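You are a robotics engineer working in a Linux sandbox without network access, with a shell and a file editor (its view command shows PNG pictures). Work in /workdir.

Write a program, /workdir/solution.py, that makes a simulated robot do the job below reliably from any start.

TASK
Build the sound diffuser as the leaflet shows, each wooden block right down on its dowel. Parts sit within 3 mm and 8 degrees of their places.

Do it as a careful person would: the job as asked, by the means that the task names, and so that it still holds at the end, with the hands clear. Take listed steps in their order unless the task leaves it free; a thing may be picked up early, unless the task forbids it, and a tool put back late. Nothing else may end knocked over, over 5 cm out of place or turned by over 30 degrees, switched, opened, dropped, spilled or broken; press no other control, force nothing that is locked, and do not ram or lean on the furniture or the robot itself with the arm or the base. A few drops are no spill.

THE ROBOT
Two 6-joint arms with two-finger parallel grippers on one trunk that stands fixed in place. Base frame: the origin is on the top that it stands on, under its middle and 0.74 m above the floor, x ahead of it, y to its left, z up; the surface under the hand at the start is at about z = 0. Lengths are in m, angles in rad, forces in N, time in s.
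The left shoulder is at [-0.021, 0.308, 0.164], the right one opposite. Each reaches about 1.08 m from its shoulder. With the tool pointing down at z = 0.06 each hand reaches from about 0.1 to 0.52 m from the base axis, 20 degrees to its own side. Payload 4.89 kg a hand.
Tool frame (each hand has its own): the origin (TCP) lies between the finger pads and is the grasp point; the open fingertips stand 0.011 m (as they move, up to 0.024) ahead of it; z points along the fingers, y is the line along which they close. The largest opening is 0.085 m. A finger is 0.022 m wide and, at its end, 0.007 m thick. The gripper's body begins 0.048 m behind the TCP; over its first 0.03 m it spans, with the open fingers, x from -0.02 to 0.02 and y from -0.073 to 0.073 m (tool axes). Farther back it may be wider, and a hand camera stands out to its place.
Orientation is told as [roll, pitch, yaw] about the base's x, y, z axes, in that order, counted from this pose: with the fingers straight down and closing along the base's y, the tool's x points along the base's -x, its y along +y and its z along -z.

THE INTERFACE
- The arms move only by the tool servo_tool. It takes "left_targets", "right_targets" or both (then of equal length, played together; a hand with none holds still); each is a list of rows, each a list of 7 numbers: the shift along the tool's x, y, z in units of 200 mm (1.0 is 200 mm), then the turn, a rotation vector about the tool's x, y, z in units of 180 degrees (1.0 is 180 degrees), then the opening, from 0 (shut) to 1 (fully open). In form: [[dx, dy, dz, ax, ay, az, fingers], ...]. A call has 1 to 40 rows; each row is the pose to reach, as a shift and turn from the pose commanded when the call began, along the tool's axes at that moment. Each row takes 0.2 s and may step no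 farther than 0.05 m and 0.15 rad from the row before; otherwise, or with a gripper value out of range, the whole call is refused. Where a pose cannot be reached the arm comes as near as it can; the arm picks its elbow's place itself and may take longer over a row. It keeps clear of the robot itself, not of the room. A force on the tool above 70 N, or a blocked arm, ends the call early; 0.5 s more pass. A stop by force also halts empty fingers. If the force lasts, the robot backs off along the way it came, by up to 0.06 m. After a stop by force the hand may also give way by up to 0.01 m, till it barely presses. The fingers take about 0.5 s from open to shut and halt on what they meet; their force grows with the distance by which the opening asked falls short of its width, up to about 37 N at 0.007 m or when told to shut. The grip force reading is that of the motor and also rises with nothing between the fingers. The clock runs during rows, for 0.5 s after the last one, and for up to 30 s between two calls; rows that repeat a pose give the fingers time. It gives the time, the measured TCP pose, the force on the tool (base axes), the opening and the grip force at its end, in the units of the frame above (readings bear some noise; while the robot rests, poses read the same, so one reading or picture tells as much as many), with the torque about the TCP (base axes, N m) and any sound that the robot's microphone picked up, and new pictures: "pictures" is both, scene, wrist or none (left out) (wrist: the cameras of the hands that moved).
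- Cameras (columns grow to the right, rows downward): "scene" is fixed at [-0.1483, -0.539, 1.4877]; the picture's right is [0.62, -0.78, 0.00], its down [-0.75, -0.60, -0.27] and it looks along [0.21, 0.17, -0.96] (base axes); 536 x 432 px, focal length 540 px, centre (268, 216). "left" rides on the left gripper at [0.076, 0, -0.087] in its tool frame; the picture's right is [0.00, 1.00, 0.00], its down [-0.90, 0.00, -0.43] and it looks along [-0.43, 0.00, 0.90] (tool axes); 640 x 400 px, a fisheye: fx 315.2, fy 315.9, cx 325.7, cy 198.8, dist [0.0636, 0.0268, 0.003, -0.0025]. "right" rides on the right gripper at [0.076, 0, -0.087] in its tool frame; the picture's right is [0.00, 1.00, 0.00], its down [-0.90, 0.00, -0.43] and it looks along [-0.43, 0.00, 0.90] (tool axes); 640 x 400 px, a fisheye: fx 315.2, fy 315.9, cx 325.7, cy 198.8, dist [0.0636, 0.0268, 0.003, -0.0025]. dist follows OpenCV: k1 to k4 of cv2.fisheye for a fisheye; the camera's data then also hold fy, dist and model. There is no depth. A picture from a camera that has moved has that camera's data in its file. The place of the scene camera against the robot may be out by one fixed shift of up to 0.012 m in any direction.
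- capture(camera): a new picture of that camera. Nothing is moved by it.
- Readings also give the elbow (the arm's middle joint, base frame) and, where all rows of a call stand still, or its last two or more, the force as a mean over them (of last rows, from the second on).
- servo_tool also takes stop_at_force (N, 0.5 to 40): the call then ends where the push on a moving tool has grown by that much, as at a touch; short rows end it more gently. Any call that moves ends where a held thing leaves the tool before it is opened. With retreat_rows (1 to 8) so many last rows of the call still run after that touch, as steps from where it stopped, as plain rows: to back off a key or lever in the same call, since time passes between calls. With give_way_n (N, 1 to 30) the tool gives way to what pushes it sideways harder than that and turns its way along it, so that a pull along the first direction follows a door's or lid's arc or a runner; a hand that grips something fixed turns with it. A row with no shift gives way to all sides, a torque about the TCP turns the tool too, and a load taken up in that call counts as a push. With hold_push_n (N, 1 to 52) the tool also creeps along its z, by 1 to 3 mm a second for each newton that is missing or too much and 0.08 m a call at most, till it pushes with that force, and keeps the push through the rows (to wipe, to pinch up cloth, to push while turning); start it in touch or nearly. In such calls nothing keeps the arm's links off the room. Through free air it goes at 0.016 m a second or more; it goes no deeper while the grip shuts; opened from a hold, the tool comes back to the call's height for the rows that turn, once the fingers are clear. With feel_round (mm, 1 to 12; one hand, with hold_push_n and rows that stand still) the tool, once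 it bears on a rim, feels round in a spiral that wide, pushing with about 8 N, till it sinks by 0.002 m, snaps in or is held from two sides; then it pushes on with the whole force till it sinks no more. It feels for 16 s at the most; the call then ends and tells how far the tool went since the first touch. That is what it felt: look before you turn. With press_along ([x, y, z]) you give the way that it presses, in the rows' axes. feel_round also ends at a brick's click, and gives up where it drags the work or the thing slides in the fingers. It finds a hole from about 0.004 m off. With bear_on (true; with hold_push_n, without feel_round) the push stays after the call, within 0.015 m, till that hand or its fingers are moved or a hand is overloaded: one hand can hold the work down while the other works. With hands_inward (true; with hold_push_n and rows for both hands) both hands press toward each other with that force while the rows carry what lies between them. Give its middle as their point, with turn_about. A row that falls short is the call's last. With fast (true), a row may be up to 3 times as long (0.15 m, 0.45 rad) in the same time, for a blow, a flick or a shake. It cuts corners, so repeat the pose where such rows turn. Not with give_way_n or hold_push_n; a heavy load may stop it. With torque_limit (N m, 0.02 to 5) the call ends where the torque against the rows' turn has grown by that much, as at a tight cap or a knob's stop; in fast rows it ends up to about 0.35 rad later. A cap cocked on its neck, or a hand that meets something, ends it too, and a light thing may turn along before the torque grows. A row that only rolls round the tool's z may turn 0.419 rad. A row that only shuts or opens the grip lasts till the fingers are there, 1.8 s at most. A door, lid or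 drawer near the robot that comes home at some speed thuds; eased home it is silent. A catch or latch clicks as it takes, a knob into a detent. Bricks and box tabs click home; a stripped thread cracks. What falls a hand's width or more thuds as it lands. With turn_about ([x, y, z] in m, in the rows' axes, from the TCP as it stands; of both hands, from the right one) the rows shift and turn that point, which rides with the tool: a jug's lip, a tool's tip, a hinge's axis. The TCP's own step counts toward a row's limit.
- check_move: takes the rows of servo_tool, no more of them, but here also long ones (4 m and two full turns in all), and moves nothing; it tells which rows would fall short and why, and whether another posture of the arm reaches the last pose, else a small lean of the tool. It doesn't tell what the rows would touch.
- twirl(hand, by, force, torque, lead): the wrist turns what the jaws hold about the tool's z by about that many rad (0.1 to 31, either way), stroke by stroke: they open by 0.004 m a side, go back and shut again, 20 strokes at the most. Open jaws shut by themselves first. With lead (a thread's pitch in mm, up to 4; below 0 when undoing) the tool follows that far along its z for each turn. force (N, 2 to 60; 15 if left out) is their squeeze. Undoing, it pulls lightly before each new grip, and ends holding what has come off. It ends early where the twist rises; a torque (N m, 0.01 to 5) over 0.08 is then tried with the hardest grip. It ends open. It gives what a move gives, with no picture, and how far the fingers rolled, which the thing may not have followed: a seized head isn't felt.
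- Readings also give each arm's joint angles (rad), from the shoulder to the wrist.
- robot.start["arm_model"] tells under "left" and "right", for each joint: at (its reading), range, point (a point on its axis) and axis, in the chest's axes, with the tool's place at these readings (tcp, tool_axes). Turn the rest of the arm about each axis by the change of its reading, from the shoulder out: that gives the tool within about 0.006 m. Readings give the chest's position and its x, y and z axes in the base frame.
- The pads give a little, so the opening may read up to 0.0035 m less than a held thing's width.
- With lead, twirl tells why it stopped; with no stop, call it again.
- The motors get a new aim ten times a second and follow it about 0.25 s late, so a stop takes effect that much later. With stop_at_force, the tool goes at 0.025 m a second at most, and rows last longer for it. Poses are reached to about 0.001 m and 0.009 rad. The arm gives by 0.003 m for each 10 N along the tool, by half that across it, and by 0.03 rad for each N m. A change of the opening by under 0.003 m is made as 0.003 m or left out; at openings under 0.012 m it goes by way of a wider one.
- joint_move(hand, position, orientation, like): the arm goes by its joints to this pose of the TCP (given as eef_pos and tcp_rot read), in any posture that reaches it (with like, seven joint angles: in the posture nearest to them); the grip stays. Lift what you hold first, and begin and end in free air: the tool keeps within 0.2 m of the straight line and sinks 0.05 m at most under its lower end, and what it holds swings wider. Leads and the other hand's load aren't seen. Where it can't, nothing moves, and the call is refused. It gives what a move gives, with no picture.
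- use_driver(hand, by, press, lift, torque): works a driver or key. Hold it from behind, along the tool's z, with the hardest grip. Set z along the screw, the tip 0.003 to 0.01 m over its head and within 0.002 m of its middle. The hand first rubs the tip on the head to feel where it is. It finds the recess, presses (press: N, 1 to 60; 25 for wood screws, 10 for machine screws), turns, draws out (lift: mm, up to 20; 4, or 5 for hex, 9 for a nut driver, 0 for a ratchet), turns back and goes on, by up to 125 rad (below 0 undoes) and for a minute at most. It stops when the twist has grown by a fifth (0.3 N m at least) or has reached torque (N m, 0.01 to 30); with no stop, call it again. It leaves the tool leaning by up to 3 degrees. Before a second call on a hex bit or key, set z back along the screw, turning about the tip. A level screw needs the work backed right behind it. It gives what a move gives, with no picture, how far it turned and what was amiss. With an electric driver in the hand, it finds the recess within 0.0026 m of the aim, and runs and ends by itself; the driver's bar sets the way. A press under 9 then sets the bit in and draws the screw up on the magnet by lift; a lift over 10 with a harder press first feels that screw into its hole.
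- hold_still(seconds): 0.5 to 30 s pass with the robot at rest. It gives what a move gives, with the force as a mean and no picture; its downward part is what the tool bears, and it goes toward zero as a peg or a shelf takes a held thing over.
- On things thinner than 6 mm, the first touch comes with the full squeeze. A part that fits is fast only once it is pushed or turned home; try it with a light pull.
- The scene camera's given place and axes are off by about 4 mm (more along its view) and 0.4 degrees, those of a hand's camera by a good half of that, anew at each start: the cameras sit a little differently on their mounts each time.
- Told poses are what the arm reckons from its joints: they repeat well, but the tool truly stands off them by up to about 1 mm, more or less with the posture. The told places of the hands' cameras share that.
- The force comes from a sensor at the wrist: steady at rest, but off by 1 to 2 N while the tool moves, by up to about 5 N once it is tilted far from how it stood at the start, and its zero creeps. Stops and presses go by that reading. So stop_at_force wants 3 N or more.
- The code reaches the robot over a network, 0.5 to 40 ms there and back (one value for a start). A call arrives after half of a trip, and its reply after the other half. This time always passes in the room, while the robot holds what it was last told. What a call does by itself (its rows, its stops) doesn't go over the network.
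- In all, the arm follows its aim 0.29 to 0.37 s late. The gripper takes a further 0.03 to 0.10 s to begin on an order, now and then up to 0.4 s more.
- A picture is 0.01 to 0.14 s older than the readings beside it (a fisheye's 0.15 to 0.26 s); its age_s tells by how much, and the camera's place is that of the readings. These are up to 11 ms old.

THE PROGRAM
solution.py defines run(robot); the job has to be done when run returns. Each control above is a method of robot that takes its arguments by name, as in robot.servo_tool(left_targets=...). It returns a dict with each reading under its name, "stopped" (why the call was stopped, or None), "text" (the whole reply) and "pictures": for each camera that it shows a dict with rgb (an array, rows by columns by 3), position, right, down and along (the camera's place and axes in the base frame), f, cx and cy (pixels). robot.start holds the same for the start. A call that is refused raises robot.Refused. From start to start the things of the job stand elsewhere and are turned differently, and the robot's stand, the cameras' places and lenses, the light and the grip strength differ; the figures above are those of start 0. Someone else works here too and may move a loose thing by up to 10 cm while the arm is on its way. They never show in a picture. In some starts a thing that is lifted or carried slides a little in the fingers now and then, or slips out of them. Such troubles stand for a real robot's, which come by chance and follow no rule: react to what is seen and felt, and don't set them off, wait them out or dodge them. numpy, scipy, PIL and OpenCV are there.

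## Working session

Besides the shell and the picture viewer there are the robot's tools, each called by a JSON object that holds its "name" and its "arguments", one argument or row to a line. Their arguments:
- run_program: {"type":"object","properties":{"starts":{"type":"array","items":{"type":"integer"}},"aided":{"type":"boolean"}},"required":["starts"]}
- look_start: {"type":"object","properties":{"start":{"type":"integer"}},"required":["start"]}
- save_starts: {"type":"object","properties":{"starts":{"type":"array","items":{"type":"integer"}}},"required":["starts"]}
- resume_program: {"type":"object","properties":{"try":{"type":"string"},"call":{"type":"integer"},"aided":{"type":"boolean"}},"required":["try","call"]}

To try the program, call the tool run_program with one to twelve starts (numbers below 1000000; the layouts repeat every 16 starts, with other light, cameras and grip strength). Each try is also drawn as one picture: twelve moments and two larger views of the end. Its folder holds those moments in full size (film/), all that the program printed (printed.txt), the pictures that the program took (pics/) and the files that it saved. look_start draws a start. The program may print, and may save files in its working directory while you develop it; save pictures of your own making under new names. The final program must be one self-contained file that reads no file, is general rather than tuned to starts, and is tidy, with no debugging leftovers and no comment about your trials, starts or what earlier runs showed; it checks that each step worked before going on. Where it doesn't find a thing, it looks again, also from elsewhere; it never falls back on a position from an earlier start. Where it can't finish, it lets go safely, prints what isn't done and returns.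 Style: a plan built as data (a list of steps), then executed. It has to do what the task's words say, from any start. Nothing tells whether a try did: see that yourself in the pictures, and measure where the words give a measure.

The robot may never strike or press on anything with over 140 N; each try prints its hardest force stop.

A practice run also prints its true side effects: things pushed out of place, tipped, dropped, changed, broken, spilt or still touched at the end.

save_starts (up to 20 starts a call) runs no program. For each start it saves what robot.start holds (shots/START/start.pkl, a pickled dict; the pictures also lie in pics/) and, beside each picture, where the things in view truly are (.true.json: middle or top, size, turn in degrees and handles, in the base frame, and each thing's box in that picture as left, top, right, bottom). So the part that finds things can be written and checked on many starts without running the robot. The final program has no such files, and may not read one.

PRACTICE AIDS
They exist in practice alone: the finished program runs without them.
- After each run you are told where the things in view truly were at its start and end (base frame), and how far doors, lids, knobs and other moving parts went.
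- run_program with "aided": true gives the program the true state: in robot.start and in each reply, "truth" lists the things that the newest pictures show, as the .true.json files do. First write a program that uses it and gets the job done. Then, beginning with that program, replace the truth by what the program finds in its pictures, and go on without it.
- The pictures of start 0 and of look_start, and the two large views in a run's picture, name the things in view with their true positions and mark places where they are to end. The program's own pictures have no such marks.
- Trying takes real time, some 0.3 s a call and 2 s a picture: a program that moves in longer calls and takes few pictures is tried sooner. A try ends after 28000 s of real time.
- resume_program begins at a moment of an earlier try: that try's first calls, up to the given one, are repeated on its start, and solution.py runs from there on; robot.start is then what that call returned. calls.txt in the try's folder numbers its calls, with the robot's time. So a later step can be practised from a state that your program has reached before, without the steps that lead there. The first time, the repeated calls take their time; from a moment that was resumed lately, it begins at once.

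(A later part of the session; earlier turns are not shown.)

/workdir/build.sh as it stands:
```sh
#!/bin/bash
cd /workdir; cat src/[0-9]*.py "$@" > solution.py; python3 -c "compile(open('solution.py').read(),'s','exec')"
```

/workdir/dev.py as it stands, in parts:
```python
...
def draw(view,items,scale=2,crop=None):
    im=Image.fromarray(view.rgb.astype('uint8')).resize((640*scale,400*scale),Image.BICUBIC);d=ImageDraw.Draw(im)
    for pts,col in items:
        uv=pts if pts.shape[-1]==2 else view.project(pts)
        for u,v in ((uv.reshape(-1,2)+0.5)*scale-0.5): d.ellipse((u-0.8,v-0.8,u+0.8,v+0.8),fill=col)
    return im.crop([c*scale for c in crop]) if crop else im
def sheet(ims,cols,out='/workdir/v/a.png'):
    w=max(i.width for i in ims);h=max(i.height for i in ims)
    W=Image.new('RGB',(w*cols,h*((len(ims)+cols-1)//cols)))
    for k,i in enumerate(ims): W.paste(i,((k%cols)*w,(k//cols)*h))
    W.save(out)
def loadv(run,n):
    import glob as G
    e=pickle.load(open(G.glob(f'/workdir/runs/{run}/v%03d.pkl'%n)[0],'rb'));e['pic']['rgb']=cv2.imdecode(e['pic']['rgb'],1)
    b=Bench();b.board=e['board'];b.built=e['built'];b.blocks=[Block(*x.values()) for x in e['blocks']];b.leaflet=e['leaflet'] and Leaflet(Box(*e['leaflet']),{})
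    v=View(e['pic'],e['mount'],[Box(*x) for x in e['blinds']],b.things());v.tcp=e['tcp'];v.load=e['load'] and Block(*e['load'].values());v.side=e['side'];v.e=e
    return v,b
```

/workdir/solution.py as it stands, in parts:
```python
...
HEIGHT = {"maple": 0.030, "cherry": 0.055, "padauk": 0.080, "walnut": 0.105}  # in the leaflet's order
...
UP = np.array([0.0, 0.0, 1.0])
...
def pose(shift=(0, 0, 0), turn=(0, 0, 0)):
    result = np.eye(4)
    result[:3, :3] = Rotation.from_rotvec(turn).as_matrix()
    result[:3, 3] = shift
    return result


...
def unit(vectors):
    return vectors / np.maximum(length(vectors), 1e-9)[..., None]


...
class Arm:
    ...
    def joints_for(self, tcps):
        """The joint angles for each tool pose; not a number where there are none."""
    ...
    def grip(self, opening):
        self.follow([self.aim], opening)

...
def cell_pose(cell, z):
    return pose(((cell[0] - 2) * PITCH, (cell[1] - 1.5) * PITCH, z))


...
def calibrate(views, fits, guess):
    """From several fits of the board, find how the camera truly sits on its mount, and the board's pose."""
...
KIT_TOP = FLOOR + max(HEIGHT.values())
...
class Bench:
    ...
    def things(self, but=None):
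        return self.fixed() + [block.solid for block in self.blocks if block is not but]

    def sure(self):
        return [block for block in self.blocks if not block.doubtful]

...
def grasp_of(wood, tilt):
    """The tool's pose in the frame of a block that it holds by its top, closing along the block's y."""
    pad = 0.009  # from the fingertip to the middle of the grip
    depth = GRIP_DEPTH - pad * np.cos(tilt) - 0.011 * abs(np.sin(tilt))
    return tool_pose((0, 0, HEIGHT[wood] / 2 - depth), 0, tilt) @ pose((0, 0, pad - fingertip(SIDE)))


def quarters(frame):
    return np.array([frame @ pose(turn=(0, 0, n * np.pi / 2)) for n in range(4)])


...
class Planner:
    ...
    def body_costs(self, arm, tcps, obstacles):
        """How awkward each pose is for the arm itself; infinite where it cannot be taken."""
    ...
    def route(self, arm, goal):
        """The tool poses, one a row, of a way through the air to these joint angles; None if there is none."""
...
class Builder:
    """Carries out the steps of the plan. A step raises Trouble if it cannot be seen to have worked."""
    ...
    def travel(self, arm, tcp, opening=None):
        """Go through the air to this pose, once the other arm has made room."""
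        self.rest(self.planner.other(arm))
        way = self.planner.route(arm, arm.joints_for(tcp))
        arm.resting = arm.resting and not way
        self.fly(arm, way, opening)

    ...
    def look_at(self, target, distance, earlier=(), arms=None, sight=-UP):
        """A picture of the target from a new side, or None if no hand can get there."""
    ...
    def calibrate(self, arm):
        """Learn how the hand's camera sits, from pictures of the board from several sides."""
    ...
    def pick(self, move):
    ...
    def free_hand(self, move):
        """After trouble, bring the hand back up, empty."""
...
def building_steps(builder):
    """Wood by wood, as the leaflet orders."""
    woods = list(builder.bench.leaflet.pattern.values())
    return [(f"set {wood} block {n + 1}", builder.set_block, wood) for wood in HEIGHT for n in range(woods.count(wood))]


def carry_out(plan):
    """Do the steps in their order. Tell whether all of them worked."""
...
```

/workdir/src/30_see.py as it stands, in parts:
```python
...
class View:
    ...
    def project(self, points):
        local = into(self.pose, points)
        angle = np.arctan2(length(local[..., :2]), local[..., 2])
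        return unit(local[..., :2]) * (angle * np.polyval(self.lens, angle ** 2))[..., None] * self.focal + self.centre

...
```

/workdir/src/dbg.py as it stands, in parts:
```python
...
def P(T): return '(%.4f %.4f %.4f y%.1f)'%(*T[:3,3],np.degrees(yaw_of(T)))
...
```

```bash
cd /workdir; cat src/dbg.py; cat dev.py; cat t21.py; cat lg.py; cat sim.py; cat simall.sh; ls *.py
```

```text
# ---- debugging layer (not part of the final program)
import pickle, time, traceback, copy
np.set_printoptions(precision=4,suppress=True,linewidth=200)
LOG=open('log.txt','w');VIEWS=[];B=[None]
def L(*a):
    b=B[0];t=max(x.reply.get('clock',0) for x in b.arms) if b else 0
    print('%6.1f'%t,*a,file=LOG,flush=True)
def P(T): return '(%.4f %.4f %.4f y%.1f)'%(*T[:3,3],np.degrees(yaw_of(T)))
def D(a,b):
    s,t=difference(a,b);return '[%.1f %.1f %.1f mm %.0f %.0f %.0f mrad]'%(*(s*1e3),*(t*1e3))
def wrap(cls,name,before=None,after=None):
    f=getattr(cls,name) if cls else globals()[name]
    def g(*a,**k):
        if before: before(*a,**k)
        try: r=f(*a,**k)
        except Trouble as e: L('  !',name,e);raise
        if after: after(r,*a,**k)
        return r
    setattr(cls,name,g) if cls else globals().__setitem__(name,g)
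wrap(Builder,'__init__',after=lambda r,s,robot:B.__setitem__(0,s))
def _look(v,s,arm):
    n=len(VIEWS);VIEWS.append(1);v.n=n
    pic=dict(arm.reply['pictures'][arm.side]);pic['rgb']=cv2.imencode('.png',np.ascontiguousarray(pic['rgb']))[1]
    b=s.bench
    pickle.dump(dict(pic=pic,mount=arm.mount,blinds=[tuple(x) for x in v.blinds[:len(v.blinds)-bool(arm.load)]],tcp=arm.tcp,side=arm.side,width=arm.width,board=b.board,built=dict(b.built),leaflet=b.leaflet and tuple(b.leaflet.solid),
        blocks=[dict(vars(x)) for x in b.blocks],load=arm.load and dict(vars(arm.load)),truth=arm.reply.get('truth')),open('v%03d.pkl'%n,'wb'))
    L('  view',n,arm.side,P(arm.tcp),'cpu %.0f'%time.process_time())
wrap(Builder,'look',after=_look)
def _note(r,s,reply):
    if B[0] and (reply.get('stopped') and 'changed by as much' not in reply['stopped'] or 'sound' in reply.get('text','')): L('   stop',P(s.tcp),reply[s.side+'_contact_force'],s.width,(reply.get('stopped') or '')[:130],[l for l in reply['text'].split('\n') if 'sound' in l])
wrap(Arm,'note',after=_note)
for n in 'lift_hands find_board read_leaflet withdraw travel rise put_down free_hand insert'.split(): wrap(Builder,n)
wrap(Builder,'find_board',after=lambda r,s:L('board',P(s.bench.board)))
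wrap(Builder,'calibrate',after=lambda r,s,a:L('cal',a.side,D(np.eye(4),a.mount),P(s.bench.board)))
wrap(None,'calibrate',after=lambda r,v,f,g:L('   miss %.2f'%r[2],['%.2f'%x.support for x in f]))
wrap(Builder,'read_leaflet',after=lambda r,s:L('leaflet',P(s.bench.leaflet.solid.pose),' '.join(''.join(s.bench.leaflet.pattern[c,r][0] for c in range(5)) for r in range(4))))
wrap(Builder,'take_in',after=lambda r,s,v,c,rad,lying=False:(rad>.2 or any(b.doubtful for b in s.bench.blocks) or any(s.bench.lacking(w) for w in HEIGHT)) and L('   lacking',[s.bench.lacking(w) for w in HEIGHT],'missing',[(b.wood,P(b.pose)) for b in s.bench.blocks if b.doubtful]))
wrap(None,'find_blocks',after=lambda r,*a,**k:r and L('   new',['%s%s%s (%.3f %.3f) %.2f/%.2f'%(b.wood[0],'' if b.upright else '~','?'*int(b.doubtful),*b.pose[:2,3],b.merit,b.distance) for b in r]))
wrap(Builder,'pick',before=lambda s,m:L('PICK',m.arm.side,m.block.wood,P(m.start),'tilt',m.tilt,'->',m.cell,P(m.end)))
wrap(None,'fit_block',after=lambda r,v,w,f,*a:L('    fit_block',D(f,r.pose),'%.2f'%r.support,len(r.points)))
wrap(None,'fit_board',after=lambda r,v,f,*a:L('    fit_board',D(f,r.pose),'%.2f'%r.support,len(r.points)))
wrap(Builder,'lower',after=lambda r,s,a,t,h,ob,**k:(setattr(a,'target',t),(h<=0 or r) and L('   lower',r,'h %.4f'%h,'dz %.1f'%(1e3*(a.tcp[2,3]-t[2,3])),D(t,a.tcp),a.reply[a.side+'_contact_force'])))
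wrap(Arm,'feel_round',after=lambda r,a:L('   FEEL',a.load.wood,'dz %.1f'%(1e3*(a.tcp[2,3]-a.target[2,3])),D(a.target,a.tcp),a.reply['text'].split('clock')[0][:200].replace('\n',' ')))
def _fl(s,a,v):
    v.before=a.load.pose
wrap(Builder,'follow_load',before=_fl,after=lambda r,s,a,v:length(difference(v.before,a.load.pose)[0])>.003 and L('   SLID',D(v.before,a.load.pose)))
wrap(Builder,'check_seat',after=lambda r,s,v,c:L('   seat',c,r))
wrap(Arm,'reaches',after=lambda r,s,t:r or L('   not reached',P(t),s.robot.check_move(**{s.side+'_targets':s.rows([t],s.opening)})['text'][:400]))
def _world(r,s,*a):
    b=s.bench
    if not a: pickle.dump((b.board,tuple(b.leaflet.solid),b.leaflet.pattern,[(x.wood,x.pose) for x in b.sure()]),open('world.pkl','wb'))
wrap(Builder,'find_blocks',after=_world)
_run=run
def run(robot):
    try: _run(robot)
    except Exception: L(traceback.format_exc());print(traceback.format_exc()[-600:])
    L('END cpu %.0f'%time.process_time())
import glob,pickle,sys,time
for f in sorted(glob.glob('/workdir/src/[0-9]*.py')): exec(compile(open(f).read(),f,'exec'))
from PIL import Image, ImageDraw
np.set_printoptions(precision=4,suppress=True,linewidth=170)
def logs():
    out={}
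    for f in sorted(glob.glob('/workdir/runs/007_start*/log.pkl')):
        out[int(f.split('start')[1].split('/')[0])]=pickle.load(open(f,'rb'))
    return dict(sorted(out.items()))
class FakeRobot:
    def __init__(s,n): s.start=pickle.load(open(f'/workdir/shots/{n}/start.pkl','rb'))
ARMS={k:Arm(FakeRobot(0),k) for k in('left','right')}
def mkview(e,mount=np.eye(4),things=[]):
    a=ARMS[e['side']];o=ARMS['left' if e['side']=='right' else 'right']
    rods=a.posture(a.joints_for(e['tcp']))[1][:-1]+o.posture(np.array([-2.2,0,1.4,1.4,np.pi/2,-1.0]))[1]+TRUNK
    return View(e['pic'],mount,moved(e['tcp'],hand_boxes(e['width']))+[rod_box(*r) for r in rods],things)
def truth(log):
    T={}
    for e in log:
        for t in e['truth']: T[t['name'],tuple(t['centre'])]=t
    b=[t for t in T.values() if t['name']=='dowel board'][0]
    board=on_table(*b['centre'][:2],np.radians(b['yaw']))@pose((0,0.008,0))
    return board,[(t['name'].split()[0],on_table(*t['centre'][:2],np.radians(t['yaw']),HEIGHT[t['name'].split()[0]]/2)) for t in T.values() if t is not b]
def draw(view,items,scale=2,crop=None):
    im=Image.fromarray(view.rgb.astype('uint8')).resize((640*scale,400*scale),Image.BICUBIC);d=ImageDraw.Draw(im)
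    for pts,col in items:
        uv=pts if pts.shape[-1]==2 else view.project(pts)
        for u,v in ((uv.reshape(-1,2)+0.5)*scale-0.5): d.ellipse((u-0.8,v-0.8,u+0.8,v+0.8),fill=col)
    return im.crop([c*scale for c in crop]) if crop else im
def sheet(ims,cols,out='/workdir/v/a.png'):
    w=max(i.width for i in ims);h=max(i.height for i in ims)
    W=Image.new('RGB',(w*cols,h*((len(ims)+cols-1)//cols)))
    for k,i in enumerate(ims): W.paste(i,((k%cols)*w,(k//cols)*h))
    W.save(out)
def loadv(run,n):
    import glob as G
    e=pickle.load(open(G.glob(f'/workdir/runs/{run}/v%03d.pkl'%n)[0],'rb'));e['pic']['rgb']=cv2.imdecode(e['pic']['rgb'],1)
    b=Bench();b.board=e['board'];b.built=e['built'];b.blocks=[Block(*x.values()) for x in e['blocks']];b.leaflet=e['leaflet'] and Leaflet(Box(*e['leaflet']),{})
    v=View(e['pic'],e['mount'],[Box(*x) for x in e['blinds']],b.things());v.tcp=e['tcp'];v.load=e['load'] and Block(*e['load'].values());v.side=e['side'];v.e=e
    return v,b
exec(open('dev.py').read())
def show(run,n,crop=None,scale=1):
    v,b=loadv(run,n);items=[]
    if b.board is not None:
        others=[x.solid for x in b.blocks]+(moved(v.tcp,[v.load.solid]) if v.load else [])
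        f=fit_board(v,b.board,b.built,others,(0.004, 0.004, 0, 0, 0, 0.02))
        E=board_outline(b.built,into(f.pose,v.eye));E=E[v.sees(out_of(f.pose,E),shrunk(moved(f.pose,board_solids(b.built)))+others).all(-1)]
        items+=[(out_of(f.pose,E[:,2]),'red'),(f.pixels,'lime')]
    if v.load: items.append((block_outline(moved(v.tcp,[v.load.solid])[0],v.eye),'cyan'))
    for x in b.blocks:
        p=block_outline(x.solid,v.eye);p=p[v.frames(p).all(-1)]
        if len(p): items.append((p[:,::2],'magenta' if x.doubtful else 'yellow'))
    im=draw(v,items,scale,crop);ImageDraw.Draw(im).text((4,4),f'{run} {n}',fill='white');return im
if __name__=='__main__':
    sc=int(sys.argv[1]);run=sys.argv[2]
    sheet([show(run,int(n),None,sc) for n in sys.argv[3:]],2 if sc==1 else 1)
import re,sys,glob,numpy as np
np.set_printoptions(precision=1,suppress=True,linewidth=200)
for f in sorted(glob.glob(f'runs/{sys.argv[1]}_start*/log.txt')):
    L=open(f).read().split('\n');out=[];cur=None
    for l in L:
        if 'PICK' in l:
            p=l.split();cur=[p[3][0]+('L' if p[2]=='left' else '')+('>' if 'None' in l else '')];out.append(cur)
        elif cur is None: continue
        elif 'SLID' in l: cur.append('SLID'+l[l.index('['):])
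        elif 'fit_block' in l:
            v=np.array(re.findall(r'-?\d+\.?\d*',l[l.index('['):]),float)
            if v[6]<.7: cur.append('s%.2f'%v[6])
            elif np.linalg.norm(v[:3])>2 or abs(v[3:6]).max()>40: cur.append(str(v[:6]))
        elif 'FEEL' in l: cur.append('F'+l.split()[4])
        elif 'left the tool' in l: cur.append('DROP')
        elif 'seat' in l and 'False' in l: cur.append('NOSEAT')
        elif '! pick' in l and 'slipped' not in l: cur.append('!')
    print(f.split('/')[1],' '.join(','.join(c) for c in out)[:900],L[-2][:30])
exec(open('dev.py').read())
STATE=[]
W=pickle.load(open('worlds.pkl','rb'))
def simulate(board,leaf,pattern,blocks,verbose=True):
    arms=[Arm(FakeRobot(0),k) for k in('right','left')]
    def put(a,T,q=None):
        q=a.joints_for(T);a.aim=T;a.angles=q+2*np.pi*np.round((a.angles-q)/(2*np.pi))
    def run_way(a,way):
        for T in way: put(a,T)
        return len(way)
    bench=Bench();bench.board=board;bench.leaflet=Leaflet(Box(*leaf),pattern);bench.blocks=[Block(w,p) for w,p in blocks]
    bench.extent=[p[:2,3] for w,p in blocks]
    P=Planner(arms,bench)
    for a in arms: a.angles=REST.copy();put(a,a.posture(REST)[0]);a.resting=True
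    arms[0].calibrated=True
    out=[];rows=0;t=time.time()
    for wood in HEIGHT:
        for k in range(5):
            cell=P.next_cell(wood)
            for _ in range(12):
                m=P.next_move(wood,cell)
                if m and not P.other(m.arm).resting:
                    o=P.other(m.arm);way=P.route(o,P.rest_joints(o))
                    if not way: out.append('NOREST');return False,out
                    rows+=run_way(o,way);o.resting=True
                    if abs(o.angles[0]-REST[0])>.01: out.append('[rest %.1f]'%o.angles[0])
                    m=P.next_move(wood,cell)
                if not m: out.append("FAIL %s %s"%(wood,cell));STATE[:]=[P,bench,arms];return False,out
                a=m.arm;g=grasp_of(m.block.wood,m.tilt);a.load=None;a.opening=.058;a.resting=False;a.calibrated=True
                way=P.route(a,a.joints_for(hover(a,m.start@g,False)))
                if not way: out.append('NOROUTE1 %s'%wood);P.refused.append((a.side,m.start@g));continue
                rows+=run_way(a,way);bench.blocks.remove(m.block);a.load=Block(m.block.wood,np.linalg.inv(g))
                way=P.route(a,a.joints_for(hover(a,m.end@g,m.cell is not None)))
                if not way: out.append('NOROUTE2 %s'%wood);bench.blocks.append(m.block);P.refused.append((a.side,m.start@g));continue
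                rows+=run_way(a,way)
                tilt=m.tilt;a.load=None
                out.append('%s%s%s%s'%(m.block.wood[0],'L' if a.side=='left' else '','%+.0f'%(tilt*10) if abs(tilt)>.01 else '','' if m.cell else '>'))
                if m.cell: bench.built[cell]=wood;break
                bench.blocks.append(Block(m.block.wood,m.end@FLIP if m.block.pose[2,2]<-.9 else m.end))
            else: out.append('LOOP');return False,out
    out.append('rows %d t %.0f'%(rows,time.time()-t));return True,out
def random_world(seed):
    r=np.random.default_rng(seed);board,leaf,pattern,blocks=W[list(W)[seed%len(W)]]
    while True:
        dy=r.uniform(-.52,0)-board[1,3];S=pose((0,dy,0))
        B=S@board@pose((*r.uniform(-.02,.02,2),0),(0,0,r.choice([0,0,0,r.uniform(-3.14,3.14)])))
        bases=[rod_box(np.array([.06,y,0]),np.array([.06,y,.1]),.07) for y in(-.42,.42)]
        lf=Box(S@leaf[0],leaf[1])
        pts=lambda p,h:point_gaps(np.array([[.06,-.42,.01],[.06,.42,.01],[0,0,.01]]),[Box(p,h)]).min()
        if min(pts(b.pose,b.half) for b in moved(B,board_solids({})))>.095 and box_gaps(*stacked(moved(B,board_solids({}))),[lf]).min()>.01: break
    out=[]
    for w,p in blocks:
        for k in range(500):
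            q=on_table(*((S@p)[:2,3]+r.normal(size=2)*(.015+k*.001)),r.uniform(-3,3),HEIGHT[w]/2)
            if .03<q[0,3]<.5 and pts(q,block_half(w))>(.098 if w!='walnut' else .21) and box_gaps(q[None],block_half(w)[None],moved(B,board_solids({}))+[lf]+[Box(b,block_half(v)) for v,b in out])[0]>.012: break
        out.append((w,q))
    return B,tuple(lf),pattern,out
if __name__=='__main__':
    if sys.argv[1]=='w':
        for s in map(int,sys.argv[2:]):
            w=W[s]
            ok,out=simulate(*w);print(s,' '.join(out),flush=True)
    else:
        for s in range(int(sys.argv[1]),int(sys.argv[2])):
            w=random_world(s);ok,out=simulate(*w)
            print(s,w[0][:2,3].round(2),'ok %d'%sum('>' in o for o in out) if ok and not any('NO' in o for o in out) else ' '.join(out),flush=True)
#!/bin/bash
export OMP_NUM_THREADS=1
python3 sim.py w 0 1 2 3 4 5 6 7 > o0 & python3 sim.py w 8 9 10 11 12 13 14 15 > o1; wait; cat o0 o1
cam.py
dev.py
lg.py
m1.py
m2.py
m3.py
m4.py
mont.py
sim.py
solution.py
t1.py
t10.py
t11.py
t12.py
t13.py
t14.py
t15.py
t16.py
t17.py
t18.py
t19.py
t2.py
t20.py
t21.py
t22.py
t23.py
t24.py
t25.py
t26.py
t27.py
t28.py
t29.py
t3.py
t4.py
t5.py
t6.py
t7.py
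t8.py
t9.py
```

```bash
cd /workdir; for s in 17 21 26 27 30; do echo == $s; grep -n -E '^.{0,12}(!|stop|new|lacking)' runs/013_start$s/log.txt | grep -v 'stop.*force' | tail -n 12 | cut -c1-220; done; ls runs/013_start17 | head -30
```

```text
== 17
261: 851.8   ! lower the cherry block slipped from the fingers
262: 851.8   ! put_down the cherry block slipped from the fingers
264: 858.4    lacking [0, 1, 0, 0] missing []
266: 865.2    new ['c~ (0.513 0.290) 0.78/0.39']
267: 865.2    lacking [0, 0, 0, 0] missing []
291: 954.8    lacking [0, 1, 0, 0] missing []
294: 961.9    lacking [0, 1, 0, 0] missing []
330:1084.9    stop (0.1940 0.1134 0.2333 y-158.9) [-0.3, -0.1, 0.3] 0.0299 stopped in row 20 (left hand): the held thing left the tool; the commanded pose is now the measured one []
331:1084.9   ! travel the cherry block slipped from the fingers
332:1084.9   ! insert the cherry block slipped from the fingers
334:1089.1    new ['c~ (0.079 0.154) 0.84/0.28']
335:1089.1    lacking [0, 0, 0, 0] missing []
== 21
52: 137.6    lacking [0, 0, 0, 1] missing []
54: 149.8    lacking [0, 0, 0, 1] missing []
56: 164.8    lacking [0, 0, 0, 1] missing []
58: 178.8    lacking [0, 0, 0, 1] missing []
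60: 190.8    new ['w (0.483 -0.657) 0.80/0.37']
61: 190.8    lacking [0, 0, 0, 0] missing []
183: 502.6    stop (0.3434 -0.3383 0.0767 y-78.8) [0.1, 1.0, 1.2] 0.0399 stopped in row 2 (right hand): it sank and bears again, or is held from two sides; the commanded pose is now the measured one []
208: 560.3    stop (0.1852 -0.1652 0.2028 y-0.2) [-0.8, 0.9, -0.2] 0.03 stopped in row 4 (right hand): the held thing left the tool; the commanded pose is now the measured one []
209: 560.3   ! rise the cherry block slipped from the fingers
210: 560.3   ! pick the cherry block slipped from the fingers
212: 564.8    new ['c~ (0.234 -0.160) 0.94/0.26']
213: 564.8    lacking [0, 0, 0, 0] missing []
== 26
42:  85.1    lacking [1, 2, 3, 3] missing []
44:  98.3    new ['p (0.291 -0.959) 0.94/0.42', 'c (0.101 -0.767) 0.90/0.38', 'm (0.282 -0.878) 0.85/0.42', 'c (0.055 -0.930) 0.81/0.41', 'p (0.298 -0.786) 0.77/0.39']
45:  98.3    lacking [0, 0, 1, 3] missing []
47: 106.7    new ['p (0.460 -0.174) 0.88/0.38', 'w (0.375 -0.248) 0.87/0.36', 'w (0.379 -0.350) 0.84/0.37']
48: 106.7    lacking [0, 0, 0, 1] missing []
50: 114.9    new ['w (0.419 -0.854) 0.81/0.36']
51: 114.9    lacking [0, 0, 0, 0] missing []
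72: 196.4    stop (0.2835 -0.8772 0.1760 y-62.9) [0.4, -0.7, -0.3] 0.0299 stopped in row 4 (right hand): the held thing left the tool; the commanded pose is now the measured one []
73: 196.4   ! rise the maple block slipped from the fingers
74: 196.4   ! pick the maple block slipped from the fingers
76: 200.0    new ['m~ (0.297 -0.879) 0.90/0.27']
77: 200.0    lacking [0, 0, 0, 0] missing []
== 27
34: 103.8    lacking [1, 3, 2, 3] missing [('cherry', '(0.3692 -0.0417 0.0275 y57.3)')]
36: 113.8    new ['c (0.369 -0.041) 0.89/0.27']
37: 113.8    lacking [1, 2, 2, 3] missing []
39: 122.0    new ['w (0.374 -0.504) 0.93/0.37', 'w (0.380 -0.590) 0.90/0.36', 'm (0.234 -0.666) 0.85/0.40', 'c (0.188 -0.597) 0.84/0.39', 'c (0.110 -0.639) 0.84/0.43', 'p (0.293 -0.593) 0.81/0.37', 'p (0.323 -0.744) 0.79
40: 122.0    lacking [0, 0, 0, 0] missing []
43: 141.8   ! pick the maple block cannot be taken as planned
71: 240.5    stop (0.3361 -0.3228 0.0504 y-158.3) [0.3, -0.2, 0.1] 0.0399 stopped in row 2 (right hand): it sank and bears again, or is held from two sides; the commanded pose is now the measured one []
96: 295.8    stop (0.2492 -0.1269 0.1791 y169.9) [0.0, -0.6, -0.4] 0.0299 stopped in row 5 (right hand): the held thing left the tool; the commanded pose is now the measured one []
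97: 295.8   ! travel the maple block slipped from the fingers
98: 295.8   ! insert the maple block slipped from the fingers
100: 300.3    new ['m~ (0.241 -0.069) 0.90/0.27']
101: 300.3    lacking [0, 0, 0, 0] missing []
== 30
180: 427.6    lacking [0, 1, 0, 0] missing [('cherry', '(0.2261 -0.2732 0.0200 y0.0)')]
181: 427.6   ! pick the cherry block cannot be taken as planned
184: 433.4    lacking [0, 1, 0, 0] missing [('cherry', '(0.2261 -0.2732 0.0200 y0.0)')]
185: 433.4   ! pick the cherry block cannot be taken as planned
188: 438.6    lacking [0, 1, 0, 0] missing [('cherry', '(0.2261 -0.2732 0.0200 y0.0)')]
189: 438.6   ! pick the cherry block cannot be taken as planned
192: 444.4    lacking [0, 1, 0, 0] missing [('cherry', '(0.2261 -0.2732 0.0200 y0.0)')]
193: 444.4   ! pick the cherry block cannot be taken as planned
196: 449.3    lacking [0, 1, 0, 0] missing [('cherry', '(0.2261 -0.2732 0.0200 y0.0)')]
197: 449.3   ! pick the cherry block cannot be taken as planned
200: 454.4    lacking [0, 1, 0, 0] missing [('cherry', '(0.2261 -0.2732 0.0200 y0.0)')]
201: 454.4   ! pick the cherry block cannot be taken as planned
calls.txt
film.png
log.txt
printed.txt
solution.py
v000.pkl
v001.pkl
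v002.pkl
v003.pkl
v004.pkl
v005.pkl
v006.pkl
v007.pkl
v008.pkl
v009.pkl
v010.pkl
v011.pkl
v012.pkl
v013.pkl
v014.pkl
v015.pkl
v016.pkl
v017.pkl
v018.pkl
v019.pkl
v020.pkl
v021.pkl
v022.pkl
v023.pkl
v024.pkl
```

```bash
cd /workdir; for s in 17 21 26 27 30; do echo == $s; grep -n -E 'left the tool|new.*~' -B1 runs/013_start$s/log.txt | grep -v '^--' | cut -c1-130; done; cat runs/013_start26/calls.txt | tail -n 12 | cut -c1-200
```

```text
== 17
155- 449.5    lower False h 0.0000 dz -0.3 [0.1 0.3 0.3 mm -0 3 3 mrad] [-0.3, 0.0, 0.8]
156: 452.0    stop (0.2602 -0.5855 0.1992 y-104.2) [0.0, 0.8, 0.2] 0.0299 stopped in row 4 (right hand): the held thing left the t
159- 455.9   view 49 right (0.2605 -0.5765 0.1836 y-90.2) cpu 43
160: 455.9    new ['c~ (0.196 -0.578) 0.80/0.28']
259- 849.4    lacking [0, 1, 0, 0] missing []
260: 851.8    stop (0.3945 0.3431 0.1709 y-119.8) [0.1, 0.6, 0.6] 0.0299 stopped in row 2 (right hand): the held thing left the to
265- 865.2   view 83 right (0.3796 0.3233 0.2523 y-179.6) cpu 62
266: 865.2    new ['c~ (0.513 0.290) 0.78/0.39']
329-1078.0    lower False h 0.0000 dz -0.0 [0.1 0.2 -0.0 mm -3 -1 4 mrad] [0.2, 0.3, 0.6]
330:1084.9    stop (0.1940 0.1134 0.2333 y-158.9) [-0.3, -0.1, 0.3] 0.0299 stopped in row 20 (left hand): the held thing left the 
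333-1089.1   view 104 left (0.2024 0.1182 0.1835 y-149.9) cpu 81
334:1089.1    new ['c~ (0.079 0.154) 0.84/0.28']
== 21
207- 557.9    lower False h 0.0000 dz 0.2 [-0.2 1.0 -0.1 mm 2 -0 -4 mrad] [0.0, 0.8, 0.6]
208: 560.3    stop (0.1852 -0.1652 0.2028 y-0.2) [-0.8, 0.9, -0.2] 0.03 stopped in row 4 (right hand): the held thing left the too
211- 564.8   view 62 right (0.1767 -0.1650 0.1836 y-0.2) cpu 51
212: 564.8    new ['c~ (0.234 -0.160) 0.94/0.26']
== 26
71- 193.7    lower False h 0.0000 dz -0.3 [0.2 -0.5 0.3 mm -4 2 -1 mrad] [0.1, -0.6, -0.4]
72: 196.4    stop (0.2835 -0.8772 0.1760 y-62.9) [0.4, -0.7, -0.3] 0.0299 stopped in row 4 (right hand): the held thing left the t
75- 200.0   view 21 right (0.2792 -0.8682 0.1840 y-59.8) cpu 20
76: 200.0    new ['m~ (0.297 -0.879) 0.90/0.27']
== 27
95- 291.8    lower False h 0.0000 dz 0.8 [0.0 0.1 -0.8 mm -1 -1 -5 mrad] [0.4, -0.7, 0.1]
96: 295.8    stop (0.2492 -0.1269 0.1791 y169.9) [0.0, -0.6, -0.4] 0.0299 stopped in row 5 (right hand): the held thing left the t
99- 300.3   view 32 right (0.2572 -0.1310 0.1839 y149.9) cpu 30
100: 300.3    new ['m~ (0.241 -0.069) 0.90/0.27']
== 30
122- 344.4    lower False h 0.0000 dz -0.1 [0.1 -0.4 0.1 mm -2 2 -9 mrad] [-0.4, -0.2, 0.1]
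123: 346.9    stop (0.2261 -0.2732 0.1978 y89.7) [-1.0, 0.4, 0.5] 0.0301 stopped in row 4 (left hand): the held thing left the too
60 183.6 s check_move
61 184.6 s servo_tool
62 190.1 s servo_tool
63 191.1 s servo_tool
64 193.7 s servo_tool
65 194.7 s servo_tool
66 196.4 s servo_tool
67 197.5 s servo_tool
68 199.0 s servo_tool
69 200.0 s servo_tool
70 209.0 s servo_tool
71 211.6 s servo_tool
```

```bash
cd /workdir; cat > t30.py <<'E'
exec(open('dev.py').read())
L=[('013_start17',49,(.196,-.578)),('013_start17',83,(.513,.29)),('013_start17',104,(.079,.154)),('013_start21',62,(.234,-.16)),('013_start26',21,(.297,-.879)),('013_start27',32,(.241,-.069))]
ims=[]
for r,n,xy in L:
    v,b=loadv(r,n);u=v.project(np.array([*xy,.02])).astype(int)
    im=draw(v,[],3,(u[0]-70,u[1]-60,u[0]+70,u[1]+60));ImageDraw.Draw(im).text((4,4),f'{r} {n}',fill='white');ims.append(im)
sheet(ims,3)
E
python3 t30.py
```

```text
(no output)
```

View /workdir/v/a.png

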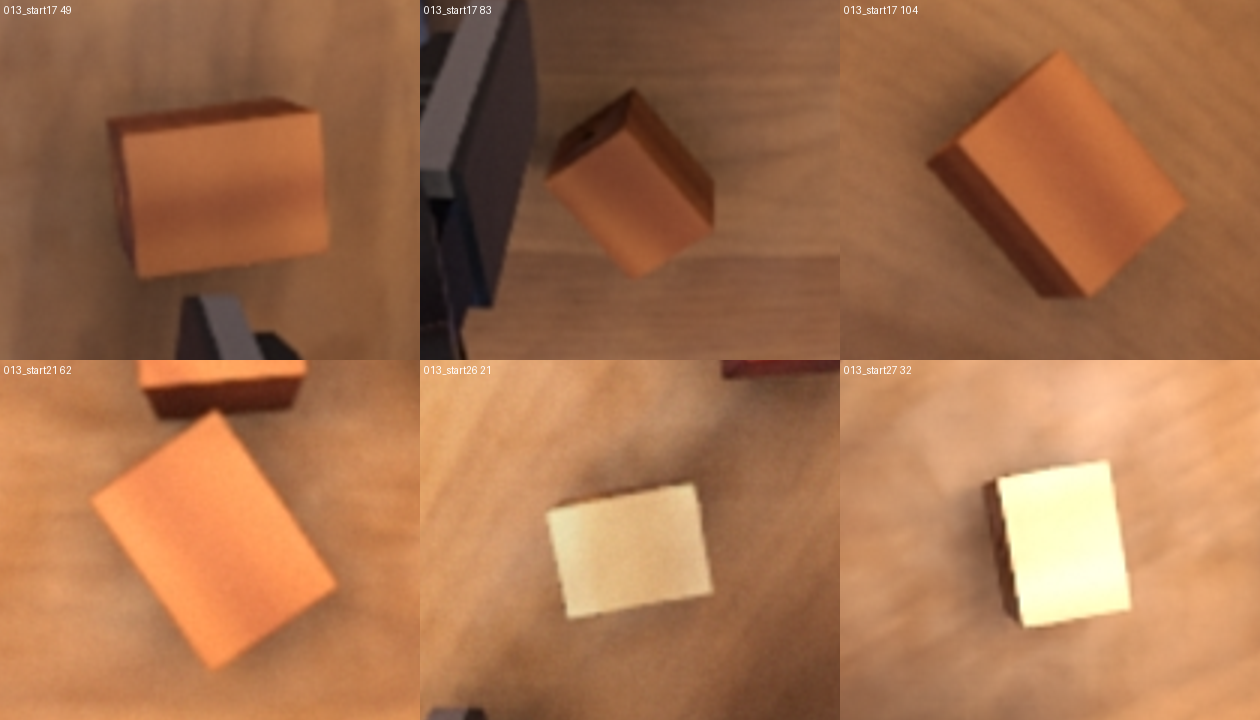

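```bash
cd /workdir; cat > src/e7.py <<'E'


# ---- experiment: let blocks fall on the board, and look at them
def run(robot):
  try:
    b=Builder(robot);bench=b.bench
    for f in (b.lift_hands,b.find_board,b.calibrate_nearer_camera,b.read_leaflet,b.find_blocks): f()
    r=np.random.default_rng(int(abs(bench.board[1,3])*1e6))
    k=int(r.choice([2,4,6,8,10,12,13,15]));steps=building_steps(b)
    L('K',k);carry_out(steps[:k])
    for d in range(4):
        woods=[w for w in HEIGHT if any(x.wood==w and x.upright for x in bench.sure())][:2]
        if not woods: break
        wood=woods[d%len(woods)]
        moves=[m for x in bench.sure() if x.wood==wood and x.upright for m in b.planner.moves(x,quarters(x.pose),quarters(bench.board@cell_pose((2,1.5),KIT_TOP+.03)),(9,9))]
        moves=[m for m in moves if m.arm.calibrated and not m.arm.resting] or moves
        if not moves: continue
        m=min(moves,key=lambda m:m.cost);arm=m.arm
        try:
            if not arm.calibrated: b.calibrate(arm)
            b.pick(m)
            for _ in range(30):
                c=(r.uniform(-.5,4.5),r.uniform(-.5,3.5))
                T=bench.board@cell_pose(c,KIT_TOP+.05+HEIGHT[wood]/2)@pose(turn=(0,0,r.uniform(-3,3)))@pose(turn=(0,r.uniform(-.5,.5),0))@grasp_of(wood,m.tilt)
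                if np.isfinite(b.planner.body_costs(arm,T[None],bench.things())[0]) and b.planner.route(arm,arm.joints_for(T)): break
            b.travel(arm,T);arm.load=None;arm.grip(.07)
        except Trouble as e:
            L('trouble',e);b.free_hand(m)
        L('DROPPED',wood,P(arm.tcp));views=[]
        for n in range(6):
            a=r.uniform(0,6.28)
            v=b.look_at(np.append(arm.tcp[:2,3],.05) if not views else target,.3,views,sight=unit(np.array([.5*np.cos(a),.5*np.sin(a),-1])) if n>1 else -UP) if n or (target:=np.append(arm.tcp[:2,3],.05)) is not None else None
            if v: views.append(v)
        L('VIEWS',[v.n for v in views])
  except Exception: L(traceback.format_exc());print(traceback.format_exc()[-600:])
E
./build.sh src/dbg.py src/e7.py; cp solution.py /tmp/e7_solution.py
```

```text
(no output)
```

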